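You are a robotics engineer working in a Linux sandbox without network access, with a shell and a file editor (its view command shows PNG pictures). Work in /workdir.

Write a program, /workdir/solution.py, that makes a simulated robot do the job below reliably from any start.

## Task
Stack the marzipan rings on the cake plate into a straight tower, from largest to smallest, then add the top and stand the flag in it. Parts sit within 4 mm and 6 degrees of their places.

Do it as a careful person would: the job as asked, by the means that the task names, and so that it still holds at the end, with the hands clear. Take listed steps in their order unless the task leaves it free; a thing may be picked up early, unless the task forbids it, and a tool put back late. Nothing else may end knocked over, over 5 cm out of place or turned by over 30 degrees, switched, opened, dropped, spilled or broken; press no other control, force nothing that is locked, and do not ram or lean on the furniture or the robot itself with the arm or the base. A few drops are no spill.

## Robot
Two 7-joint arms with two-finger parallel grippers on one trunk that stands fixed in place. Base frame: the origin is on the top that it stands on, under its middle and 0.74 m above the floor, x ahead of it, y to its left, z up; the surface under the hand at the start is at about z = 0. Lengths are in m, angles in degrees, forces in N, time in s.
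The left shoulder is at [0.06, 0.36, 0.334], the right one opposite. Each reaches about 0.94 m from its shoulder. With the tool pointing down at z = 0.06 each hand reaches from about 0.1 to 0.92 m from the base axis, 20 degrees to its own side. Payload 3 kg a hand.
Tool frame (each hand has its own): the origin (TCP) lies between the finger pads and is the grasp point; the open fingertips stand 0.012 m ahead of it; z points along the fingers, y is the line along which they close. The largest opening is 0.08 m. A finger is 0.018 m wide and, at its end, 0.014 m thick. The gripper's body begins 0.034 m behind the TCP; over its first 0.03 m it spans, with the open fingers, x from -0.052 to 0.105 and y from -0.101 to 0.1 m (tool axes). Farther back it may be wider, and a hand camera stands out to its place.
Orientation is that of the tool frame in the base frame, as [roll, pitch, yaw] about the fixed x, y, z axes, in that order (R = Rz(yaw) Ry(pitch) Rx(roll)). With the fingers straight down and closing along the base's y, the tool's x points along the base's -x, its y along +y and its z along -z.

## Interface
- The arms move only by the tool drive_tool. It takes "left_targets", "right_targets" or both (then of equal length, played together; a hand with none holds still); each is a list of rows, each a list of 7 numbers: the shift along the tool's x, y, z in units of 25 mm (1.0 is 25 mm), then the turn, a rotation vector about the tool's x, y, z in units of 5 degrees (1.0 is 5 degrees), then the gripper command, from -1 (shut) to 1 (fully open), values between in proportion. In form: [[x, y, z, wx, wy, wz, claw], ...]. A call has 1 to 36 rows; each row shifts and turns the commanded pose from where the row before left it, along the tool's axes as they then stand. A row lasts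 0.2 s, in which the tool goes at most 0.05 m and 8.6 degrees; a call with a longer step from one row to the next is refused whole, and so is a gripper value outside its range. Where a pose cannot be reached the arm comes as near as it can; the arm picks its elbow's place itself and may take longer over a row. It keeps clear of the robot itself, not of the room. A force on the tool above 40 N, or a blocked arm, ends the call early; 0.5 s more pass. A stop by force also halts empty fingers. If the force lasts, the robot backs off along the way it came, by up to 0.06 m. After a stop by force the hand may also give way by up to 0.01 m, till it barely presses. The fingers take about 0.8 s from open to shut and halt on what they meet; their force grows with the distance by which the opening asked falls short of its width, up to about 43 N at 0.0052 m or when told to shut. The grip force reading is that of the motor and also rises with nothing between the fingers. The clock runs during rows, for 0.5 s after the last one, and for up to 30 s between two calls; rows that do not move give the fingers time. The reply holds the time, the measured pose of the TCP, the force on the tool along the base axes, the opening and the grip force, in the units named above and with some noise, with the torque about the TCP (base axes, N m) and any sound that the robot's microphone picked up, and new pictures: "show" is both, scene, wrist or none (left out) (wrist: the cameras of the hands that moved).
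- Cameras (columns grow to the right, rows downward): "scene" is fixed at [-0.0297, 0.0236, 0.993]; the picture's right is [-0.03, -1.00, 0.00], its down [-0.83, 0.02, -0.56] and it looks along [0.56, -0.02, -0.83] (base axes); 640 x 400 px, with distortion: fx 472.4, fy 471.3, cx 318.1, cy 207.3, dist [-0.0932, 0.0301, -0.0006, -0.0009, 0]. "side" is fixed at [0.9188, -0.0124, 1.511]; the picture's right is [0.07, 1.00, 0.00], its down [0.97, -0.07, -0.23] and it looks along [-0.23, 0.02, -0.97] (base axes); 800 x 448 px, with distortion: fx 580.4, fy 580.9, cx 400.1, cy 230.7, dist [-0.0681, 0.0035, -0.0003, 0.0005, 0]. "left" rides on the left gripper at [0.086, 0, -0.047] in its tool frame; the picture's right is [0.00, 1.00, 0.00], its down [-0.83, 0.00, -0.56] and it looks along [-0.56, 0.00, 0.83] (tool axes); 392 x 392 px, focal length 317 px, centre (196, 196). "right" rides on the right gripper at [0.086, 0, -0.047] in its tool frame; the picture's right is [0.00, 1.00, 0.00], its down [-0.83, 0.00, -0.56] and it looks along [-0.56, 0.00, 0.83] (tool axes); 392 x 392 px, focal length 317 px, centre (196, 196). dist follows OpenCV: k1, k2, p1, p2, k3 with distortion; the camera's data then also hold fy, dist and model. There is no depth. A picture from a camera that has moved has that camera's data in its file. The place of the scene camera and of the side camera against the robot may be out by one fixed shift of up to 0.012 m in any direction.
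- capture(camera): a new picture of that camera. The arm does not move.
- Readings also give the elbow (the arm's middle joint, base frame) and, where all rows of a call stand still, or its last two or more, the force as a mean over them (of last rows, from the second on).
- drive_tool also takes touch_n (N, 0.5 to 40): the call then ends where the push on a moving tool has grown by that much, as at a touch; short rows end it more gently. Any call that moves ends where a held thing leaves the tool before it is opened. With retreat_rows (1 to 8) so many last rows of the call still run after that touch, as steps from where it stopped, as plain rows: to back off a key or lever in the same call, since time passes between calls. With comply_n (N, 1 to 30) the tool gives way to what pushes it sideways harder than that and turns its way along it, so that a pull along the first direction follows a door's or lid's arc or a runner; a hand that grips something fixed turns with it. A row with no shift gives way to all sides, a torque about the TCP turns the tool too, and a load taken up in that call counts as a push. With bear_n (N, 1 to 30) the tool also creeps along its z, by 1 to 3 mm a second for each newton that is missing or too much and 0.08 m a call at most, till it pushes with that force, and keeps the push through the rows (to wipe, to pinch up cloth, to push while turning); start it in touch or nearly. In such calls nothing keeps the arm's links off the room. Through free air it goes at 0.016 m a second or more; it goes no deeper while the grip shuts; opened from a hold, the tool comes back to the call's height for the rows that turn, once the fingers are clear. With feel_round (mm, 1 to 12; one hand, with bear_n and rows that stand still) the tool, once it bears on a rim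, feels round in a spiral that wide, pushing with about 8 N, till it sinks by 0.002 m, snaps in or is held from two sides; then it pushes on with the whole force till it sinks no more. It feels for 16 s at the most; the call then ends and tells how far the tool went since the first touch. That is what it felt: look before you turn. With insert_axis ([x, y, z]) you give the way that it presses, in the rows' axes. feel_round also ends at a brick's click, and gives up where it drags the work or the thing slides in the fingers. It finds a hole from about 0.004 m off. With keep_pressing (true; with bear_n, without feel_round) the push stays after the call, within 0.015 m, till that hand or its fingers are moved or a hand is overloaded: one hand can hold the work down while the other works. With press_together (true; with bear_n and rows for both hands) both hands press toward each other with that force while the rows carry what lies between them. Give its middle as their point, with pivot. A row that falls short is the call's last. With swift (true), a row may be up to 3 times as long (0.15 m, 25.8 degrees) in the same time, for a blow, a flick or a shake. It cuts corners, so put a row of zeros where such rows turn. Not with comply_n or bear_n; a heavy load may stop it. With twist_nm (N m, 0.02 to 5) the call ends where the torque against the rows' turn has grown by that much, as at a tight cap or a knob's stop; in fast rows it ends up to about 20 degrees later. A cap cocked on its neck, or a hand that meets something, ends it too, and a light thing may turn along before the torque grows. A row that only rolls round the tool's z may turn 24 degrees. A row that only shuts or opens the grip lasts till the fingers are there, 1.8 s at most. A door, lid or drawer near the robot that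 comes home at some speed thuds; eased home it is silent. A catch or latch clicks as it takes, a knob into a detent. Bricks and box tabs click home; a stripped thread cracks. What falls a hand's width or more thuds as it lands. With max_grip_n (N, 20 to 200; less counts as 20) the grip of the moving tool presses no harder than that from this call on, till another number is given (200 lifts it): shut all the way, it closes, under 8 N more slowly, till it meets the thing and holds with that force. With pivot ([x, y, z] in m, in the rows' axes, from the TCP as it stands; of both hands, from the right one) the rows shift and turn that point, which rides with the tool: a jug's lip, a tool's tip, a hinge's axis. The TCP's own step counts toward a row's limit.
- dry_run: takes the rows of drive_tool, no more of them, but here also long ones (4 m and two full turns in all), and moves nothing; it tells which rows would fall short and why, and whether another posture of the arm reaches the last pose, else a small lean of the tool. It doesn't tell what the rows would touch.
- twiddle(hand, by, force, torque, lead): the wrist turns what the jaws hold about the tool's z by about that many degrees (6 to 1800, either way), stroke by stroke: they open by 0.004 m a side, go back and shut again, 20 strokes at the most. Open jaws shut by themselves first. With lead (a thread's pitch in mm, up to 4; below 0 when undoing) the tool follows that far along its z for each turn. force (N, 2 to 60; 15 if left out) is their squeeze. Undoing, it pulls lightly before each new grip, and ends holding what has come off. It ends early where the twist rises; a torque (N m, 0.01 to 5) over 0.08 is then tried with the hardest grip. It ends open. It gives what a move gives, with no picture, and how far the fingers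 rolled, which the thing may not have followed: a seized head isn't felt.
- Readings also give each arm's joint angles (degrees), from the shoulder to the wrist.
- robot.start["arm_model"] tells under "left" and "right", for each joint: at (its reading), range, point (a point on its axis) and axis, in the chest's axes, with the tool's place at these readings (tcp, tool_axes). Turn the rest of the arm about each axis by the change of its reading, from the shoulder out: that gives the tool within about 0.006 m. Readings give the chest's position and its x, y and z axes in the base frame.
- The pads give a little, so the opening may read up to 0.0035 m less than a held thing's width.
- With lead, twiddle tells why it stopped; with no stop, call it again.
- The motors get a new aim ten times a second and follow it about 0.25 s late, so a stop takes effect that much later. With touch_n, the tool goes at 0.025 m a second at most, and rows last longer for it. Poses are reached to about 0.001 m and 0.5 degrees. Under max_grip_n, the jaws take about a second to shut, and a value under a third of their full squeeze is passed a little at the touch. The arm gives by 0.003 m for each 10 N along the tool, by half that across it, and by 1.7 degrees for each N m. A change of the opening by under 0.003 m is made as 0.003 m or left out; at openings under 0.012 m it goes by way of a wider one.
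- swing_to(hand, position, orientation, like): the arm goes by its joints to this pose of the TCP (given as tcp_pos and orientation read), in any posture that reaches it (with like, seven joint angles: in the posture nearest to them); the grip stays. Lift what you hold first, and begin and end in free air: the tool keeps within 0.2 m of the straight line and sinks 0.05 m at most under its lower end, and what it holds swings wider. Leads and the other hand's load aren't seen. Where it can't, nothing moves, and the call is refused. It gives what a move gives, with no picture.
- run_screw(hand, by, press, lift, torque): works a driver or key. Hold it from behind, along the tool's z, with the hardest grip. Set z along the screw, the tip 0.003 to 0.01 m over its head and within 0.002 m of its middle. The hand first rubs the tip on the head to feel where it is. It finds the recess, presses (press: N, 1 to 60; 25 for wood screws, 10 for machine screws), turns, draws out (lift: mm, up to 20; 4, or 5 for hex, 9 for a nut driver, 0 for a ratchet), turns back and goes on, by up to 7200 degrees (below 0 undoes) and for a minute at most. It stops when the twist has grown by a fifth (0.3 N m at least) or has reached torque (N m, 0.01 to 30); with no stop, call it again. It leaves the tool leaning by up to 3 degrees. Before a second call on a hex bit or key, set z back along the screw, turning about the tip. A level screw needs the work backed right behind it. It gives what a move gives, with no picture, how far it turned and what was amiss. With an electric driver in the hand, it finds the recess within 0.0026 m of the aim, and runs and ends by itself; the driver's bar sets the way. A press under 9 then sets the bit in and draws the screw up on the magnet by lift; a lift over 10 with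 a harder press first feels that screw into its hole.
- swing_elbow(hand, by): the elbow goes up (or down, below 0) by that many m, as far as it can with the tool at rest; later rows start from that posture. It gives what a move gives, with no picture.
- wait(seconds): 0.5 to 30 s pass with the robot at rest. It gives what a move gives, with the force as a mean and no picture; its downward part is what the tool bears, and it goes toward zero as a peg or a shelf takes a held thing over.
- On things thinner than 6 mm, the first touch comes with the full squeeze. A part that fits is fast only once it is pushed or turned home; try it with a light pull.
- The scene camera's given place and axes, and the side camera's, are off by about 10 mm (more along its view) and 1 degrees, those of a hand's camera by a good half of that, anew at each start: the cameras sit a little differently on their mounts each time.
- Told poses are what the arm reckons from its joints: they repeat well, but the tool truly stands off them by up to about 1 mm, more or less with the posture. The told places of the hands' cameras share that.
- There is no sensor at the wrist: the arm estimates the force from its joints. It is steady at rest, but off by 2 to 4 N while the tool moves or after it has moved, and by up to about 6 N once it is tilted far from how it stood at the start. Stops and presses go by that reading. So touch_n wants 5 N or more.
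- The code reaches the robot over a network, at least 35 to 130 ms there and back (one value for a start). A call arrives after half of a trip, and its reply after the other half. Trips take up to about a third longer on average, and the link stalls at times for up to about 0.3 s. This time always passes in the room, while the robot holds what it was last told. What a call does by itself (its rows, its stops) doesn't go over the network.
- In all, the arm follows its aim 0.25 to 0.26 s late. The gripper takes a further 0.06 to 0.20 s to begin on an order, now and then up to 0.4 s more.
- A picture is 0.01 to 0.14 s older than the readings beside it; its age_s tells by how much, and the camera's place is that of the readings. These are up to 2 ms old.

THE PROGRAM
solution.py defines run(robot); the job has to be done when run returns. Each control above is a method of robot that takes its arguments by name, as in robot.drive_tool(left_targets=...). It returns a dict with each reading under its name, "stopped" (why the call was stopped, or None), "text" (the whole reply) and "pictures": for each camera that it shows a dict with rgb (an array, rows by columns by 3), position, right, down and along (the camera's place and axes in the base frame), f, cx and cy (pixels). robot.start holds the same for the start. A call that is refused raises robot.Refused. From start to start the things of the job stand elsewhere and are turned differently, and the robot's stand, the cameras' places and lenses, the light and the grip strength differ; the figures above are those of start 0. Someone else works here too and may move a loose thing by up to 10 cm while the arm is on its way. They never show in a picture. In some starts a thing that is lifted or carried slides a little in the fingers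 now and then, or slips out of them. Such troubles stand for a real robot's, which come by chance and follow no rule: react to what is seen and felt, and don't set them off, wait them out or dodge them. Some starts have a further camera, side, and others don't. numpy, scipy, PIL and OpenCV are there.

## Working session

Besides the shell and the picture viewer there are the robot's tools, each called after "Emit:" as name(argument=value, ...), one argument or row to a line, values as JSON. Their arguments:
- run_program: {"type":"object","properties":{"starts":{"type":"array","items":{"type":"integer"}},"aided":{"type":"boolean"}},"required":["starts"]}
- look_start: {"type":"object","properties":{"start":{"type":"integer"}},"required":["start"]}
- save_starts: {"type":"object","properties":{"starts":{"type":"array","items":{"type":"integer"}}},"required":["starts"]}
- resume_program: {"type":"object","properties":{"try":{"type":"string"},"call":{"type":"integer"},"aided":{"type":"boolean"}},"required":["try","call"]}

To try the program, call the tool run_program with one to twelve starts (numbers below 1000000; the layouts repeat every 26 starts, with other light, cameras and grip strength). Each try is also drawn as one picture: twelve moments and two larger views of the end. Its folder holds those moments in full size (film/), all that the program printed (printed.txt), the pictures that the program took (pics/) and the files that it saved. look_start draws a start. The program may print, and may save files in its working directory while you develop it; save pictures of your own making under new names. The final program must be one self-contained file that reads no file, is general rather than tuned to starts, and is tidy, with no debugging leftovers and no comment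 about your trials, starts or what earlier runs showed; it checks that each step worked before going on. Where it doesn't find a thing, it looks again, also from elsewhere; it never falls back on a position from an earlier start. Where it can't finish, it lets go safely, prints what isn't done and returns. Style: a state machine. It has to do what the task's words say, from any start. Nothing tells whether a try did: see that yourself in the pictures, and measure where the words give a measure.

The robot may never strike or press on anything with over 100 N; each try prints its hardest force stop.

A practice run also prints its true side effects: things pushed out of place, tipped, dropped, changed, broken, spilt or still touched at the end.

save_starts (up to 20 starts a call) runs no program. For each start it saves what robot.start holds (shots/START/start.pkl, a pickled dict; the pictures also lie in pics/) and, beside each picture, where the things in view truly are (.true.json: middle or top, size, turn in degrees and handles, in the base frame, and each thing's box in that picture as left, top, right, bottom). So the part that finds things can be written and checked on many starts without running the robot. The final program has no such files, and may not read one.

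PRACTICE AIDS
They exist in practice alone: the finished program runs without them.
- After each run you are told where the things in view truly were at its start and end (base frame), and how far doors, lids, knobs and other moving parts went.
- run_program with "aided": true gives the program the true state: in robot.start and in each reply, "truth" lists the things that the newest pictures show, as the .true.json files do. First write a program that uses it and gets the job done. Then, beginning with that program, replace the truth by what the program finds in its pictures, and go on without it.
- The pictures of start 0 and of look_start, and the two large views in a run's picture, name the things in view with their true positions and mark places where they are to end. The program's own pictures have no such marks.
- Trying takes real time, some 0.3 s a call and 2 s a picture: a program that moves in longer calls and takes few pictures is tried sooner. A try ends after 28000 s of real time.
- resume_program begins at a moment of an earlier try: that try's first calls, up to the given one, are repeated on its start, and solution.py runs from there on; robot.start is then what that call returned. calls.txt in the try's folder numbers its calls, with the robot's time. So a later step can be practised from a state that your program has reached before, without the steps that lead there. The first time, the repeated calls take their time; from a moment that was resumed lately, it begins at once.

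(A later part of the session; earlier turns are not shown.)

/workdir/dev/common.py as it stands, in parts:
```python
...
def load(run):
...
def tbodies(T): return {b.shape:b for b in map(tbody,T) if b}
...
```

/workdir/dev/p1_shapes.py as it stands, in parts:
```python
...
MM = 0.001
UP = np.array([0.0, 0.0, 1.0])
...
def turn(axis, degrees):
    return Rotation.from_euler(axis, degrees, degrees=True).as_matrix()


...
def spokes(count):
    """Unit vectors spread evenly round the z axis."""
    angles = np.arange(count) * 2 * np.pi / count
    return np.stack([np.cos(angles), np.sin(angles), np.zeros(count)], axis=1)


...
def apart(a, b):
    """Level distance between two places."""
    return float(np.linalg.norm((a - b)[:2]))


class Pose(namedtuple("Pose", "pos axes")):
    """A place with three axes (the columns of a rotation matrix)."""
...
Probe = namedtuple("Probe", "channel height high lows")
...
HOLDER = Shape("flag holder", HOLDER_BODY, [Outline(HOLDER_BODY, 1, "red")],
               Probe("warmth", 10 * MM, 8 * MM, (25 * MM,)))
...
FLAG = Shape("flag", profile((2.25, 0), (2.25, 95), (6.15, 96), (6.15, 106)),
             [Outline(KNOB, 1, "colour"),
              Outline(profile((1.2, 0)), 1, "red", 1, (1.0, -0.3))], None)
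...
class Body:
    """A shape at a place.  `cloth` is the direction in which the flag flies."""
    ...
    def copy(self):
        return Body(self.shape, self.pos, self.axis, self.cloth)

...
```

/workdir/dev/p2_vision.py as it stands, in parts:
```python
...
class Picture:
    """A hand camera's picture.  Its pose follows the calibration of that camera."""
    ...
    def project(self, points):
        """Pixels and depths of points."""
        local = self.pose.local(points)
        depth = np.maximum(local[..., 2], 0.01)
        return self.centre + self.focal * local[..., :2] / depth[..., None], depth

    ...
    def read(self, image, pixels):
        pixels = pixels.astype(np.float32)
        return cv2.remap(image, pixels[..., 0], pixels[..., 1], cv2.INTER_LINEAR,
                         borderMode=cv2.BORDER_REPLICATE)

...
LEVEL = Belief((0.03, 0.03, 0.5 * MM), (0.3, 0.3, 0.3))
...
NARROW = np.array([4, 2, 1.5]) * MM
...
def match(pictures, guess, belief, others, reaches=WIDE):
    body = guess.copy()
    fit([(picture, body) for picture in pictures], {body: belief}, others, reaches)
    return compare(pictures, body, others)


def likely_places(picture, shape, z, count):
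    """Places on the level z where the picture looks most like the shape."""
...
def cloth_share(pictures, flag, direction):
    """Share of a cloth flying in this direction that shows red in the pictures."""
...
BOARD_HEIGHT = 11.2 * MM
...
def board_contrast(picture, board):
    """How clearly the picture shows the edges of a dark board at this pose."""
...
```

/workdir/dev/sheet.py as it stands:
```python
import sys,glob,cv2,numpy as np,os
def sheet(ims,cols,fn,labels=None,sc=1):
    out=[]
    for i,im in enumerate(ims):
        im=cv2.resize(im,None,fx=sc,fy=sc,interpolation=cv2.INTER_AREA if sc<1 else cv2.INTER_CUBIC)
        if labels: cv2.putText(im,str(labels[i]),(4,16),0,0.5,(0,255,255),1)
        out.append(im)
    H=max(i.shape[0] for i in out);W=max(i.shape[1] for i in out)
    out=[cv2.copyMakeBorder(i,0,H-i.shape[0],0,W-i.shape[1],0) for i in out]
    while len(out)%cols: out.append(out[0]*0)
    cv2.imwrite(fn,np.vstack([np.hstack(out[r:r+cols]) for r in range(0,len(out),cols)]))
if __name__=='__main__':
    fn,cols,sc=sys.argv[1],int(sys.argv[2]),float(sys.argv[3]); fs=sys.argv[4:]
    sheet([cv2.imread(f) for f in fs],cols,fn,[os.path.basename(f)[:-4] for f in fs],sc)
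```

Emit:
run_program(
  starts=[1,2,3,5,6,8,11,12,14,15,20,24],
  aided=true,
)

```text
start 1: the program ran to its end; ended at 10 s after 4 calls; force stops 0; side effects: none; picture: runs/008_start1/film.png
truly, at the start (base frame, m): blue-rimmed cake plate middle [0.515, -0.005, 0.02], turned 91.0 degrees; marzipan ring middle [0.481, -0.44, 0.019], turned 3.0 degrees; marzipan ring middle [0.468, 0.18, 0.02], turned 91.0 degrees; marzipan ring middle [0.674, -0.332, 0.02], turned -6.0 degrees; marzipan ring middle [0.366, 0.354, 0.017], turned 123.0 degrees; marzipan ring middle [0.492, -0.193, 0.02], turned -168.0 degrees; marzipan ring middle [0.645, 0.381, 0.02], turned 84.0 degrees; marzipan ring middle [0.617, -0.209, 0.02], turned 91.0 degrees; marzipan ring middle [0.617, 0.262, 0.02], turned 33.0 degrees; marzipan ring middle [0.725, -0.142, 0.02], turned -7.0 degrees; marzipan ring middle [0.66, 0.142, 0.02], turned 165.0 degrees; marzipan top middle [0.739, -0.043, 0.021], turned -67.0 degrees; cake flag middle [0.684, 0.068, 0.064], turned 91.0 degrees; cake board middle [0.56, -0.004, 0.013], turned 91.0 degrees; ring cake leaflet middle [0.246, -0.084, 0.133], turned 86.0 degrees
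truly, at the end (base frame, m): blue-rimmed cake plate middle [0.515, -0.005, 0.02], turned 91.0 degrees; marzipan ring middle [0.481, -0.44, 0.019], turned 3.0 degrees; marzipan ring middle [0.468, 0.18, 0.02], turned 91.0 degrees; marzipan ring middle [0.674, -0.332, 0.02], turned -6.0 degrees; marzipan ring middle [0.366, 0.354, 0.017], turned 123.0 degrees; marzipan ring middle [0.492, -0.193, 0.02], turned -168.0 degrees; marzipan ring middle [0.645, 0.381, 0.02], turned 84.0 degrees; marzipan ring middle [0.617, -0.209, 0.02], turned 91.0 degrees; marzipan ring middle [0.617, 0.262, 0.02], turned 33.0 degrees; marzipan ring middle [0.725, -0.142, 0.02], turned -7.0 degrees; marzipan ring middle [0.66, 0.142, 0.02], turned 165.0 degrees; marzipan top middle [0.739, -0.043, 0.021], turned -67.0 degrees; cake flag middle [0.684, 0.068, 0.064], turned 91.0 degrees

start 2: the program ran to its end; ended at 10 s after 4 calls; force stops 0; side effects: none; picture: runs/008_start2/film.png
truly, at the start (base frame, m): blue-rimmed cake plate middle [0.479, -0.021, 0.02], turned 90.0 degrees; marzipan ring middle [0.39, -0.403, 0.02], turned 104.0 degrees; marzipan ring middle [0.435, 0.164, 0.02], turned 90.0 degrees; marzipan ring middle [0.642, -0.45, 0.02], turned 106.0 degrees; marzipan ring middle [0.494, 0.415, 0.018], turned -136.0 degrees; marzipan ring middle [0.429, -0.233, 0.02], turned -16.0 degrees; marzipan ring middle [0.648, 0.363, 0.02], turned -9.0 degrees; marzipan ring middle [0.6, -0.245, 0.02], turned -2.0 degrees; marzipan ring middle [0.576, 0.229, 0.02], turned -178.0 degrees; marzipan ring middle [0.648, -0.147, 0.02], turned 90.0 degrees; marzipan ring middle [0.679, 0.151, 0.02], turned -18.0 degrees; marzipan top middle [0.591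, 0.107, 0.024], turned 83.0 degrees; cake flag middle [0.65, 0.049, 0.064], turned 90.0 degrees; cake board middle [0.524, -0.021, 0.013], turned 90.0 degrees; ring cake leaflet middle [0.228, -0.038, 0.133], turned 87.0 degrees
truly, at the end (base frame, m): blue-rimmed cake plate middle [0.479, -0.021, 0.02], turned 90.0 degrees; marzipan ring middle [0.39, -0.403, 0.02], turned 104.0 degrees; marzipan ring middle [0.435, 0.164, 0.02], turned 90.0 degrees; marzipan ring middle [0.642, -0.45, 0.02], turned 106.0 degrees; marzipan ring middle [0.494, 0.415, 0.018], turned -136.0 degrees; marzipan ring middle [0.429, -0.233, 0.02], turned -16.0 degrees; marzipan ring middle [0.648, 0.363, 0.02], turned -9.0 degrees; marzipan ring middle [0.6, -0.245, 0.02], turned -2.0 degrees; marzipan ring middle [0.576, 0.229, 0.02], turned -178.0 degrees; marzipan ring middle [0.648, -0.147, 0.02], turned 90.0 degrees; marzipan ring middle [0.679, 0.151, 0.02], turned -18.0 degrees; marzipan top middle [0.591, 0.107, 0.024], turned 83.0 degrees; cake flag middle [0.65, 0.049, 0.064], turned 90.0 degrees

start 3: the program ran to its end; ended at 10 s after 4 calls; force stops 0; side effects: none; picture: runs/008_start3/film.png
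truly, at the start (base frame, m): blue-rimmed cake plate middle [0.471, 0.07, 0.02], turned 90.0 degrees; marzipan ring middle [0.471, -0.343, 0.02], turned -168.0 degrees; marzipan ring middle [0.427, 0.255, 0.02], turned 90.0 degrees; marzipan ring middle [0.645, -0.296, 0.02], turned 7.0 degrees; marzipan ring middle [0.368, 0.415, 0.02], turned -162.0 degrees; marzipan ring middle [0.416, -0.11, 0.02], turned 90.0 degrees; marzipan ring middle [0.602, 0.493, 0.02], turned 180.0 degrees; marzipan ring middle [0.571, -0.135, 0.02], turned 90.0 degrees; marzipan ring middle [0.592, 0.3, 0.02], turned 90.0 degrees; marzipan ring middle [0.677, -0.137, 0.02], turned -18.0 degrees; marzipan ring middle [0.576, 0.212, 0.02], turned 23.0 degrees; marzipan top middle [0.641, 0.072, 0.024], turned 156.0 degrees; cake flag middle [0.641, 0.141, 0.064], turned 90.0 degrees; cake board middle [0.516, 0.07, 0.013], turned 90.0 degrees; ring cake leaflet middle [0.186, -0.002, 0.133], turned 97.0 degrees
truly, at the end (base frame, m): blue-rimmed cake plate middle [0.471, 0.07, 0.02], turned 90.0 degrees; marzipan ring middle [0.471, -0.343, 0.02], turned -168.0 degrees; marzipan ring middle [0.427, 0.255, 0.02], turned 90.0 degrees; marzipan ring middle [0.645, -0.296, 0.02], turned 7.0 degrees; marzipan ring middle [0.368, 0.415, 0.02], turned -162.0 degrees; marzipan ring middle [0.416, -0.11, 0.02], turned 90.0 degrees; marzipan ring middle [0.602, 0.493, 0.02], turned 180.0 degrees; marzipan ring middle [0.571, -0.135, 0.02], turned 90.0 degrees; marzipan ring middle [0.592, 0.3, 0.02], turned 90.0 degrees; marzipan ring middle [0.677, -0.137, 0.02], turned -18.0 degrees; marzipan ring middle [0.576, 0.212, 0.02], turned 23.0 degrees; marzipan top middle [0.641, 0.072,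 0.024], turned 156.0 degrees; cake flag middle [0.641, 0.141, 0.064], turned 90.0 degrees

start 5: the program ran to its end; ended at 10 s after 4 calls; force stops 0; side effects: none; picture: runs/008_start5/film.png
truly, at the start (base frame, m): blue-rimmed cake plate middle [0.47, -0.041, 0.02], turned 89.0 degrees; marzipan ring middle [0.378, -0.42, 0.02], turned -97.0 degrees; marzipan ring middle [0.427, 0.144, 0.02], turned 89.0 degrees; marzipan ring middle [0.609, -0.409, 0.02], turned -106.0 degrees; marzipan ring middle [0.334, 0.316, 0.017], turned -124.0 degrees; marzipan ring middle [0.412, -0.22, 0.02], turned 89.0 degrees; marzipan ring middle [0.637, 0.372, 0.02], turned -30.0 degrees; marzipan ring middle [0.567, -0.248, 0.02], turned 89.0 degrees; marzipan ring middle [0.554, 0.195, 0.02], turned -1.0 degrees; marzipan ring middle [0.676, -0.178, 0.02], turned -133.0 degrees; marzipan ring middle [0.695, 0.186, 0.017], turned 158.0 degrees; marzipan top middle [0.532, -0.169, 0.024], turned 175.0 degrees; cake flag middle [0.64, 0.028, 0.064], turned 89.0 degrees; cake board middle [0.515, -0.042, 0.013], turned 89.0 degrees
truly, at the end (base frame, m): blue-rimmed cake plate middle [0.47, -0.041, 0.02], turned 89.0 degrees; marzipan ring middle [0.378, -0.42, 0.02], turned -97.0 degrees; marzipan ring middle [0.427, 0.144, 0.02], turned 89.0 degrees; marzipan ring middle [0.609, -0.409, 0.02], turned -106.0 degrees; marzipan ring middle [0.334, 0.316, 0.017], turned -124.0 degrees; marzipan ring middle [0.412, -0.22, 0.02], turned 89.0 degrees; marzipan ring middle [0.637, 0.372, 0.02], turned -30.0 degrees; marzipan ring middle [0.567, -0.248, 0.02], turned 89.0 degrees; marzipan ring middle [0.554, 0.195, 0.02], turned -1.0 degrees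; marzipan ring middle [0.676, -0.178, 0.02], turned -133.0 degrees; marzipan ring middle [0.695, 0.186, 0.017], turned 158.0 degrees; marzipan top middle [0.532, -0.169, 0.024], turned 175.0 degrees; cake flag middle [0.64, 0.028, 0.064], turned 89.0 degrees

start 6: the program ran to its end; ended at 9 s after 4 calls; force stops 0; side effects: none; picture: runs/008_start6/film.png
truly, at the start (base frame, m): blue-rimmed cake plate middle [0.479, -0.03, 0.02], turned 90.0 degrees; marzipan ring middle [0.412, -0.377, 0.02], turned 31.0 degrees; marzipan ring middle [0.432, 0.168, 0.02], turned -85.0 degrees; marzipan ring middle [0.641, -0.399, 0.02], turned 170.0 degrees; marzipan ring middle [0.368, 0.354, 0.02], turned 138.0 degrees; marzipan ring middle [0.424, -0.21, 0.02], turned 90.0 degrees; marzipan ring middle [0.606, 0.402, 0.019], turned 112.0 degrees; marzipan ring middle [0.579, -0.234, 0.02], turned 90.0 degrees; marzipan ring middle [0.668, 0.231, 0.02], turned -177.0 degrees; marzipan ring middle [0.69, -0.211, 0.02], turned -153.0 degrees; marzipan ring middle [0.634, 0.106, 0.02], turned 90.0 degrees; marzipan top middle [0.633, -0.04, 0.024], turned -30.0 degrees; cake flag middle [0.649, 0.042, 0.064], turned 90.0 degrees; cake board middle [0.524, -0.029, 0.013], turned 90.0 degrees
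truly, at the end (base frame, m): blue-rimmed cake plate middle [0.479, -0.03, 0.02], turned 90.0 degrees; marzipan ring middle [0.412, -0.377, 0.02], turned 31.0 degrees; marzipan ring middle [0.432, 0.168, 0.02], turned -85.0 degrees; marzipan ring middle [0.641, -0.399, 0.02], turned 170.0 degrees; marzipan ring middle [0.368, 0.354, 0.02], turned 138.0 degrees; marzipan ring middle [0.424, -0.21, 0.02], turned 90.0 degrees; marzipan ring middle [0.606, 0.402, 0.019], turned 112.0 degrees; marzipan ring middle [0.579, -0.234, 0.02], turned 90.0 degrees; marzipan ring middle [0.668, 0.231, 0.02], turned -177.0 degrees; marzipan ring middle [0.69, -0.211, 0.02], turned -153.0 degrees; marzipan ring middle [0.634, 0.106, 0.02], turned 90.0 degrees; marzipan top middle [0.633, -0.04, 0.024], turned -30.0 degrees; cake flag middle [0.649, 0.042, 0.064], turned 90.0 degrees

start 8: the program ran to its end; ended at 10 s after 4 calls; force stops 0; side effects: none; picture: runs/008_start8/film.png
truly, at the start (base frame, m): blue-rimmed cake plate middle [0.471, -0.012, 0.02], turned 11.0 degrees; marzipan ring middle [0.382, -0.407, 0.017], turned 88.0 degrees; marzipan ring middle [0.459, 0.213, 0.02], turned 5.0 degrees; marzipan ring middle [0.638, -0.421, 0.02], turned -135.0 degrees; marzipan ring middle [0.445, 0.381, 0.02], turned -60.0 degrees; marzipan ring middle [0.43, -0.187, 0.02], turned 91.0 degrees; marzipan ring middle [0.642, 0.339, 0.02], turned -21.0 degrees; marzipan ring middle [0.585, -0.209, 0.02], turned 91.0 degrees; marzipan ring middle [0.598, 0.226, 0.02], turned 91.0 degrees; marzipan ring middle [0.695, -0.135, 0.02], turned -174.0 degrees; marzipan ring middle [0.594, 0.145, 0.02], turned -175.0 degrees; marzipan top middle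 [0.665, -0.054, 0.024], turned 144.0 degrees; cake flag middle [0.651, 0.068, 0.064], turned 91.0 degrees; cake board middle [0.527, -0.005, 0.013], turned 91.0 degrees; ring cake leaflet middle [0.186, -0.028, 0.133], turned 92.0 degrees
truly, at the end (base frame, m): blue-rimmed cake plate middle [0.471, -0.012, 0.02], turned 11.0 degrees; marzipan ring middle [0.382, -0.407, 0.017], turned 88.0 degrees; marzipan ring middle [0.459, 0.213, 0.02], turned 5.0 degrees; marzipan ring middle [0.638, -0.421, 0.02], turned -135.0 degrees; marzipan ring middle [0.445, 0.381, 0.02], turned -60.0 degrees; marzipan ring middle [0.43, -0.187, 0.02], turned 91.0 degrees; marzipan ring middle [0.642, 0.339, 0.02], turned -21.0 degrees; marzipan ring middle [0.585, -0.209, 0.02], turned 91.0 degrees; marzipan ring middle [0.598, 0.226, 0.02], turned 91.0 degrees; marzipan ring middle [0.695, -0.135, 0.02], turned -174.0 degrees; marzipan ring middle [0.594, 0.145, 0.02], turned -175.0 degrees; marzipan top middle [0.665, -0.054, 0.024], turned 144.0 degrees; cake flag middle [0.651, 0.068, 0.064], turned 91.0 degrees

start 11: the program ran to its end; ended at 10 s after 4 calls; force stops 0; side effects: none; picture: runs/008_start11/film.png
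truly, at the start (base frame, m): blue-rimmed cake plate middle [0.477, 0.111, 0.02], turned 174.0 degrees; marzipan ring middle [0.386, -0.355, 0.018], turned 75.0 degrees; marzipan ring middle [0.428, 0.344, 0.02], turned 3.0 degrees; marzipan ring middle [0.593, -0.335, 0.02], turned 31.0 degrees; marzipan ring middle [0.391, 0.503, 0.017], turned -86.0 degrees; marzipan ring middle [0.449, -0.133, 0.02], turned 2.0 degrees; marzipan ring middle [0.656, 0.463, 0.02], turned -34.0 degrees; marzipan ring middle [0.568, -0.139, 0.02], turned 89.0 degrees; marzipan ring middle [0.576, 0.293, 0.02], turned 112.0 degrees; marzipan ring middle [0.688, -0.145, 0.018], turned 130.0 degrees; marzipan ring middle [0.691, 0.044, 0.018], turned 24.0 degrees; marzipan top middle [0.68, 0.318, 0.024], turned -41.0 degrees; cake flag middle [0.645, 0.135, 0.064], turned 89.0 degrees; cake board middle [0.518, 0.067, 0.013], turned 89.0 degrees
truly, at the end (base frame, m): blue-rimmed cake plate middle [0.477, 0.111, 0.02], turned 174.0 degrees; marzipan ring middle [0.386, -0.355, 0.018], turned 75.0 degrees; marzipan ring middle [0.428, 0.344, 0.02], turned 3.0 degrees; marzipan ring middle [0.593, -0.335, 0.02], turned 31.0 degrees; marzipan ring middle [0.391, 0.503, 0.017], turned -86.0 degrees; marzipan ring middle [0.449, -0.133, 0.02], turned 2.0 degrees; marzipan ring middle [0.656, 0.463, 0.02], turned -34.0 degrees; marzipan ring middle [0.568, -0.139, 0.02], turned 89.0 degrees; marzipan ring middle [0.576, 0.293, 0.02], turned 112.0 degrees; marzipan ring middle [0.688, -0.145, 0.018], turned 130.0 degrees; marzipan ring middle [0.691, 0.044, 0.018], turned 24.0 degrees; marzipan top middle [0.68, 0.318, 0.024], turned -41.0 degrees; cake flag middle [0.645, 0.135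, 0.064], turned 89.0 degrees

start 12: the program ran to its end; ended at 10 s after 4 calls; force stops 0; side effects: none; picture: runs/008_start12/film.png
truly, at the start (base frame, m): blue-rimmed cake plate middle [0.624, 0.017, 0.02], turned 89.0 degrees; marzipan ring middle [0.516, -0.342, 0.02], turned -84.0 degrees; marzipan ring middle [0.581, 0.202, 0.02], turned 89.0 degrees; marzipan ring middle [0.757, -0.389, 0.02], turned -99.0 degrees; marzipan ring middle [0.579, 0.409, 0.02], turned 7.0 degrees; marzipan ring middle [0.657, -0.183, 0.02], turned 104.0 degrees; marzipan ring middle [0.832, 0.423, 0.018], turned -83.0 degrees; marzipan ring middle [0.796, -0.216, 0.02], turned 73.0 degrees; marzipan ring middle [0.747, 0.245, 0.02], turned 89.0 degrees; marzipan ring middle [0.793, -0.11, 0.02], turned 89.0 degrees; marzipan ring middle [0.732, 0.462, 0.015], turned -100.0 degrees; marzipan top middle [0.812, -0.032, 0.024], turned 143.0 degrees; cake flag middle [0.795, 0.086, 0.064], turned 89.0 degrees; ring cake leaflet middle [0.333, 0.067, 0.133], turned 79.0 degrees; cake board middle [0.669, 0.016, 0.013], turned 89.0 degrees
truly, at the end (base frame, m): blue-rimmed cake plate middle [0.624, 0.017, 0.02], turned 89.0 degrees; marzipan ring middle [0.516, -0.342, 0.02], turned -84.0 degrees; marzipan ring middle [0.581, 0.202, 0.02], turned 89.0 degrees; marzipan ring middle [0.757, -0.389, 0.02], turned -99.0 degrees; marzipan ring middle [0.579, 0.409, 0.02], turned 7.0 degrees; marzipan ring middle [0.657, -0.183, 0.02], turned 104.0 degrees; marzipan ring middle [0.832, 0.423, 0.018], turned -83.0 degrees; marzipan ring middle [0.796, -0.216, 0.02], turned 73.0 degrees; marzipan ring middle [0.747, 0.245, 0.02], turned 89.0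 degrees; marzipan ring middle [0.793, -0.11, 0.02], turned 89.0 degrees; marzipan ring middle [0.732, 0.462, 0.015], turned -100.0 degrees; marzipan top middle [0.812, -0.032, 0.024], turned 143.0 degrees; cake flag middle [0.795, 0.086, 0.064], turned 89.0 degrees

start 14: the program ran to its end; ended at 10 s after 4 calls; force stops 0; side effects: none; picture: runs/008_start14/film.png
truly, at the start (base frame, m): blue-rimmed cake plate middle [0.523, -0.065, 0.02], turned 92.0 degrees; marzipan ring middle [0.462, -0.398, 0.02], turned -177.0 degrees; marzipan ring middle [0.471, 0.118, 0.02], turned 92.0 degrees; marzipan ring middle [0.699, -0.433, 0.02], turned -152.0 degrees; marzipan ring middle [0.398, 0.328, 0.018], turned -89.0 degrees; marzipan ring middle [0.475, -0.247, 0.02], turned 92.0 degrees; marzipan ring middle [0.668, 0.348, 0.02], turned 178.0 degrees; marzipan ring middle [0.63, -0.266, 0.02], turned 92.0 degrees; marzipan ring middle [0.605, 0.215, 0.02], turned -68.0 degrees; marzipan ring middle [0.736, -0.283, 0.02], turned -74.0 degrees; marzipan ring middle [0.723, 0.203, 0.02], turned 69.0 degrees; marzipan top middle [0.747, 0.099, 0.019], turned -171.0 degrees; cake flag middle [0.69, 0.012, 0.064], turned 92.0 degrees; cake board middle [0.568, -0.063, 0.013], turned 92.0 degrees; ring cake leaflet middle [0.248, -0.012, 0.133], turned 95.0 degrees
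truly, at the end (base frame, m): blue-rimmed cake plate middle [0.523, -0.065, 0.02], turned 92.0 degrees; marzipan ring middle [0.462, -0.398, 0.02], turned -177.0 degrees; marzipan ring middle [0.471, 0.118, 0.02], turned 92.0 degrees; marzipan ring middle [0.699, -0.433, 0.02], turned -152.0 degrees; marzipan ring middle [0.398, 0.328, 0.018], turned -89.0 degrees; marzipan ring middle [0.475, -0.247, 0.02], turned 92.0 degrees; marzipan ring middle [0.668, 0.348, 0.02], turned 178.0 degrees; marzipan ring middle [0.63, -0.266, 0.02], turned 92.0 degrees; marzipan ring middle [0.605, 0.215, 0.02], turned -68.0 degrees; marzipan ring middle [0.736, -0.283, 0.02], turned -74.0 degrees; marzipan ring middle [0.723, 0.203, 0.02], turned 69.0 degrees; marzipan top middle [0.747, 0.099, 0.019], turned -171.0 degrees; cake flag middle [0.69, 0.012, 0.064], turned 92.0 degrees

start 15: the program ran to its end; ended at 10 s after 4 calls; force stops 0; side effects: none; picture: runs/008_start15/film.png
truly, at the start (base frame, m): blue-rimmed cake plate middle [0.526, 0.062, 0.02], turned 90.0 degrees; marzipan ring middle [0.404, -0.297, 0.02], turned 20.0 degrees; marzipan ring middle [0.482, 0.247, 0.02], turned 90.0 degrees; marzipan ring middle [0.64, -0.36, 0.02], turned -4.0 degrees; marzipan ring middle [0.457, 0.453, 0.02], turned 14.0 degrees; marzipan ring middle [0.49, -0.114, 0.02], turned 63.0 degrees; marzipan ring middle [0.625, 0.403, 0.02], turned -160.0 degrees; marzipan ring middle [0.679, -0.187, 0.02], turned -46.0 degrees; marzipan ring middle [0.648, 0.291, 0.02], turned 90.0 degrees; marzipan ring middle [0.696, -0.064, 0.02], turned 90.0 degrees; marzipan ring middle [0.747, 0.295, 0.018], turned -7.0 degrees; marzipan top middle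 [0.703, 0.02, 0.024], turned -13.0 degrees; cake flag middle [0.697, 0.132, 0.064], turned 90.0 degrees; cake board middle [0.571, 0.061, 0.013], turned 90.0 degrees; ring cake leaflet middle [0.265, 0.156, 0.133], turned 90.0 degrees
truly, at the end (base frame, m): blue-rimmed cake plate middle [0.526, 0.062, 0.02], turned 90.0 degrees; marzipan ring middle [0.404, -0.297, 0.02], turned 20.0 degrees; marzipan ring middle [0.482, 0.247, 0.02], turned 90.0 degrees; marzipan ring middle [0.64, -0.36, 0.02], turned -4.0 degrees; marzipan ring middle [0.457, 0.453, 0.02], turned 14.0 degrees; marzipan ring middle [0.49, -0.114, 0.02], turned 63.0 degrees; marzipan ring middle [0.625, 0.403, 0.02], turned -160.0 degrees; marzipan ring middle [0.679, -0.187, 0.02], turned -46.0 degrees; marzipan ring middle [0.648, 0.291, 0.02], turned 90.0 degrees; marzipan ring middle [0.696, -0.064, 0.02], turned 90.0 degrees; marzipan ring middle [0.747, 0.295, 0.018], turned -7.0 degrees; marzipan top middle [0.703, 0.02, 0.024], turned -13.0 degrees; cake flag middle [0.697, 0.132, 0.064], turned 90.0 degrees

start 20: the program ran to its end; ended at 10 s after 4 calls; force stops 0; side effects: none; picture: runs/008_start20/film.png
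truly, at the start (base frame, m): blue-rimmed cake plate middle [0.469, 0.055, 0.02], turned 91.0 degrees; marzipan ring middle [0.386, -0.281, 0.02], turned -4.0 degrees; marzipan ring middle [0.422, 0.24, 0.02], turned 91.0 degrees; marzipan ring middle [0.623, -0.355, 0.02], turned -176.0 degrees; marzipan ring middle [0.351, 0.411, 0.02], turned -90.0 degrees; marzipan ring middle [0.416, -0.125, 0.02], turned 91.0 degrees; marzipan ring middle [0.539, 0.377, 0.02], turned 88.0 degrees; marzipan ring middle [0.677, -0.2, 0.02], turned 64.0 degrees; marzipan ring middle [0.548, 0.239, 0.02], turned 95.0 degrees; marzipan ring middle [0.573, -0.14, 0.02], turned -180.0 degrees; marzipan ring middle [0.69, 0.307, 0.017], turned -31.0 degrees; marzipan top middle [0.699, 0.028, 0.019], turned -162.0 degrees; cake flag middle [0.639, 0.129, 0.064], turned 91.0 degrees; cake board middle [0.514, 0.056, 0.013], turned 91.0 degrees; ring cake leaflet middle [0.2, 0.028, 0.133], turned 92.0 degrees
truly, at the end (base frame, m): blue-rimmed cake plate middle [0.469, 0.055, 0.02], turned 91.0 degrees; marzipan ring middle [0.386, -0.281, 0.02], turned -4.0 degrees; marzipan ring middle [0.422, 0.24, 0.02], turned 91.0 degrees; marzipan ring middle [0.623, -0.355, 0.02], turned -176.0 degrees; marzipan ring middle [0.351, 0.411, 0.02], turned -90.0 degrees; marzipan ring middle [0.416, -0.125, 0.02], turned 91.0 degrees; marzipan ring middle [0.539, 0.377, 0.02], turned 88.0 degrees; marzipan ring middle [0.677, -0.2, 0.02], turned 64.0 degrees; marzipan ring middle [0.548, 0.239, 0.02], turned 95.0 degrees; marzipan ring middle [0.573, -0.14, 0.02], turned -180.0 degrees; marzipan ring middle [0.69, 0.307, 0.017], turned -31.0 degrees; marzipan top middle [0.699, 0.028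, 0.019], turned -162.0 degrees; cake flag middle [0.639, 0.129, 0.064], turned 91.0 degrees

start 24: the program ran to its end; ended at 10 s after 4 calls; force stops 0; side effects: none; picture: runs/008_start24/film.png
truly, at the start (base frame, m): blue-rimmed cake plate middle [0.471, 0.015, 0.02], turned 90.0 degrees; marzipan ring middle [0.445, -0.401, 0.02], turned 176.0 degrees; marzipan ring middle [0.426, 0.2, 0.02], turned 90.0 degrees; marzipan ring middle [0.633, -0.396, 0.02], turned -114.0 degrees; marzipan ring middle [0.326, 0.39, 0.016], turned -81.0 degrees; marzipan ring middle [0.448, -0.16, 0.02], turned -72.0 degrees; marzipan ring middle [0.592, 0.447, 0.019], turned 153.0 degrees; marzipan ring middle [0.595, -0.24, 0.02], turned -2.0 degrees; marzipan ring middle [0.589, 0.212, 0.02], turned 176.0 degrees; marzipan ring middle [0.671, -0.086, 0.02], turned 123.0 degrees; marzipan ring middle [0.684, 0.209, 0.02], turned -128.0 degrees; marzipan top middle [0.618, 0.002, 0.024], turned -85.0 degrees; cake flag middle [0.641, 0.085, 0.064], turned 90.0 degrees; cake board middle [0.516, 0.015, 0.013], turned 90.0 degrees
truly, at the end (base frame, m): blue-rimmed cake plate middle [0.471, 0.015, 0.02], turned 90.0 degrees; marzipan ring middle [0.445, -0.401, 0.02], turned 176.0 degrees; marzipan ring middle [0.426, 0.2, 0.02], turned 90.0 degrees; marzipan ring middle [0.633, -0.396, 0.02], turned -114.0 degrees; marzipan ring middle [0.326, 0.39, 0.016], turned -81.0 degrees; marzipan ring middle [0.448, -0.16, 0.02], turned -72.0 degrees; marzipan ring middle [0.592, 0.447, 0.019], turned 153.0 degrees; marzipan ring middle [0.595, -0.24, 0.02], turned -2.0 degrees; marzipan ring middle [0.589, 0.212, 0.02], turned 176.0 degrees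; marzipan ring middle [0.671, -0.086, 0.02], turned 123.0 degrees; marzipan ring middle [0.684, 0.209, 0.02], turned -128.0 degrees; marzipan top middle [0.618, 0.002, 0.024], turned -85.0 degrees; cake flag middle [0.641, 0.085, 0.064], turned 90.0 degrees
```

```bash
ls -la --time-style=full-iso /workdir/runs/*/log.pkl
```

```text
-rw-r--r-- 1 agent agent 13324826 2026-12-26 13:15:47.395026155 +0000 /workdir/runs/003_start0/log.pkl
-rw-r--r-- 1 agent agent 18586442 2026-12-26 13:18:58.159017588 +0000 /workdir/runs/004_start0/log.pkl
-rw-r--r-- 1 agent agent 49692433 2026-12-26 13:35:53.466971991 +0000 /workdir/runs/005_start9/log.pkl
-rw-r--r-- 1 agent agent 19938186 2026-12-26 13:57:43.898913141 +0000 /workdir/runs/006_start9/log.pkl
-rw-r--r-- 1 agent agent 61424523 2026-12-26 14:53:34.014762691 +0000 /workdir/runs/007_start0/log.pkl
-rw-r--r-- 1 agent agent  3710253 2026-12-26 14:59:39.350856297 +0000 /workdir/runs/008_start1/log.pkl
-rw-r--r-- 1 agent agent  3710125 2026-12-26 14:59:40.695791930 +0000 /workdir/runs/008_start11/log.pkl
-rw-r--r-- 1 agent agent  3710604 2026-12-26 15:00:45.097912988 +0000 /workdir/runs/008_start12/log.pkl
-rw-r--r-- 1 agent agent  3710429 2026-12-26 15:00:44.231254870 +0000 /workdir/runs/008_start14/log.pkl
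-rw-r--r-- 1 agent agent  3710434 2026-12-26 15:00:14.524021418 +0000 /workdir/runs/008_start15/log.pkl
-rw-r--r-- 1 agent agent  3710304 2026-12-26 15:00:13.160639946 +0000 /workdir/runs/008_start2/log.pkl
-rw-r--r-- 1 agent agent  3710467 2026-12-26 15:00:46.258743280 +0000 /workdir/runs/008_start20/log.pkl
-rw-r--r-- 1 agent agent  3710150 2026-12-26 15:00:13.700268382 +0000 /workdir/runs/008_start24/log.pkl
-rw-r--r-- 1 agent agent  3710434 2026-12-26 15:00:44.552561185 +0000 /workdir/runs/008_start3/log.pkl
-rw-r--r-- 1 agent agent  3710119 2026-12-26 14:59:39.010746300 +0000 /workdir/runs/008_start5/log.pkl
-rw-r--r-- 1 agent agent  3710152 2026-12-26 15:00:11.693695694 +0000 /workdir/runs/008_start6/log.pkl
-rw-r--r-- 1 agent agent  3710290 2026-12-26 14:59:39.759006825 +0000 /workdir/runs/008_start8/log.pkl
```

```bash
cd /workdir; cat > /tmp/b.py <<'EOF'
exec(open('/workdir/dev/common.py').read())
import os
Ps=[]
for r in sorted(glob.glob('runs/008_*'))+['runs/007_start0']:
    st,cams,P=load(os.path.basename(r)); T=tbodies(st['truth'])
    for p in [p for p in P if 'find_plate' in p.tag][:4]: p.T=T; p.run=r[9:]; Ps.append(p)
ch0=Picture.channel
def ch(s,n,d):
    if n=='green': return np.ascontiguousarray(s.rgb[...,1])
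    if n=='blue': return np.ascontiguousarray(s.rgb[...,2])
    if n=='gb': return (s.rgb[...,1]+s.rgb[...,2])/2
    return ch0(s,n,d)
Picture.channel=ch
ims=[]
for p in Ps:
    h=p.T[FLAG].pos.copy(); h[2]=BOARD_HEIGHT; line=f'{p.run} {p.hand[0]} '
    u=p.project(h[None]+UP*.02)[0][0].astype(int)
    ims.append(cv2.getRectSubPix(p.rgb[...,::-1].astype('u1'),(80,80),(float(u[0]),float(u[1]))))
    for c,hi,lows in(('warmth',8,(25,)),('green',8,(22,)),('blue',8,(22,)),('gb',8,(22,))):
        HOLDER.probe=Probe(c,12*MM,hi*MM,tuple(l*MM for l in lows))
        L=likely_places(p,HOLDER,BOARD_HEIGHT,100); k=[i for i,l in enumerate(L) if apart(l,h)<.017]
        line+=f' | {c} {k[0] if k else None}/{len(L)}'
        if k and c=='green':
            f=match([p], Body(HOLDER, L[k[0]]), LEVEL,(),NARROW); fl=Body(FLAG,f.body.pos)
            line+=f" sh {f.share:.2f} cl {max(cloth_share([p],fl,d) for d in spokes(24)):.2f} bc {max(board_contrast(p,Pose(f.body.pos, turn('z', yaw))) for yaw in np.arange(-10, 11)):.0f}"
    print(line)
sheet(ims,7,'v/a.png',None,2.2)
EOF
python3 /tmp/b.py
```

```text
start1 l  | warmth 19/56 | green 0/70 sh 0.67 cl 0.38 bc 59 | blue 3/60 | gb 2/67
start1 r  | warmth None/66 | green None/83 | blue 7/86 | gb 0/83
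start11 l  | warmth 0/51 | green 0/64 sh 0.62 cl 0.53 bc 60 | blue 3/66 | gb 0/64
start11 r  | warmth 28/42 | green 25/72 sh 0.33 cl 0.00 bc 52 | blue 56/67 | gb 36/65
start12 l  | warmth 23/53 | green 17/87 sh 0.96 cl 0.48 bc 60 | blue 34/80 | gb 18/86
start12 r  | warmth None/54 | green None/76 | blue None/69 | gb None/71
start14 l  | warmth 34/46 | green None/70 | blue None/79 | gb None/71
start14 r  | warmth 29/61 | green 28/81 sh 0.86 cl 0.00 bc 52 | blue 28/85 | gb 18/82
start15 l  | warmth 1/63 | green 0/91 sh 0.68 cl 0.39 bc 59 | blue 4/85 | gb 0/85
start15 r  | warmth 48/60 | green None/74 | blue None/80 | gb None/77
start2 l  | warmth 14/55 | green 0/71 sh 0.68 cl 0.42 bc 58 | blue 16/69 | gb 0/70
start2 r  | warmth 0/59 | green 0/84 sh 0.91 cl 0.35 bc 57 | blue 0/97 | gb 0/91
start20 l  | warmth 1/52 | green 0/76 sh 0.65 cl 0.44 bc 59 | blue 6/82 | gb 0/76
start20 r  | warmth 30/60 | green 19/84 sh 1.00 cl 0.00 bc 55 | blue 11/88 | gb 19/87
start24 l  | warmth 11/58 | green 0/70 sh 0.56 cl 0.49 bc 59 | blue 1/73 | gb 0/69
start24 r  | warmth 0/51 | green 0/80 sh 0.85 cl 0.02 bc 54 | blue 0/88 | gb 0/83
start3 l  | warmth 18/57 | green 0/73 sh 0.65 cl 0.53 bc 58 | blue 0/70 | gb 0/72
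start3 r  | warmth None/52 | green None/76 | blue None/82 | gb None/77
start5 l  | warmth 21/40 | green 0/57 sh 0.65 cl 0.57 bc 58 | blue 0/55 | gb 0/59
start5 r  | warmth 0/60 | green 0/73 sh 0.82 cl 0.36 bc 59 | blue 0/76 | gb 0/76
start6 l  | warmth 13/34 | green 0/69 sh 0.74 cl 0.19 bc 57 | blue 0/68 | gb 0/67
start6 r  | warmth 0/52 | green 0/74 sh 0.79 cl 0.18 bc 59 | blue 0/79 | gb 0/77
start8 l  | warmth 17/51 | green 0/76 sh 0.68 cl 0.56 bc 60 | blue 0/77 | gb 0/73
start8 r  | warmth 0/50 | green 0/74 sh 0.82 cl 0.06 bc 54 | blue 0/70 | gb 0/70
start0 l  | warmth 17/50 | green 0/67 sh 0.74 cl 0.61 bc 58 | blue 0/67 | gb 0/63
start0 l  | warmth 2/15 | green 0/21 sh 0.82 cl 0.56 bc 31 | blue 0/21 | gb 0/22
start0 l  | warmth 0/36 | green 0/39 sh 0.79 cl 0.24 bc 28 | blue 1/42 | gb 0/38
start0 r  | warmth 0/53 | green 0/84 sh 0.94 cl 0.07 bc 55 | blue 0/86 | gb 0/80
```

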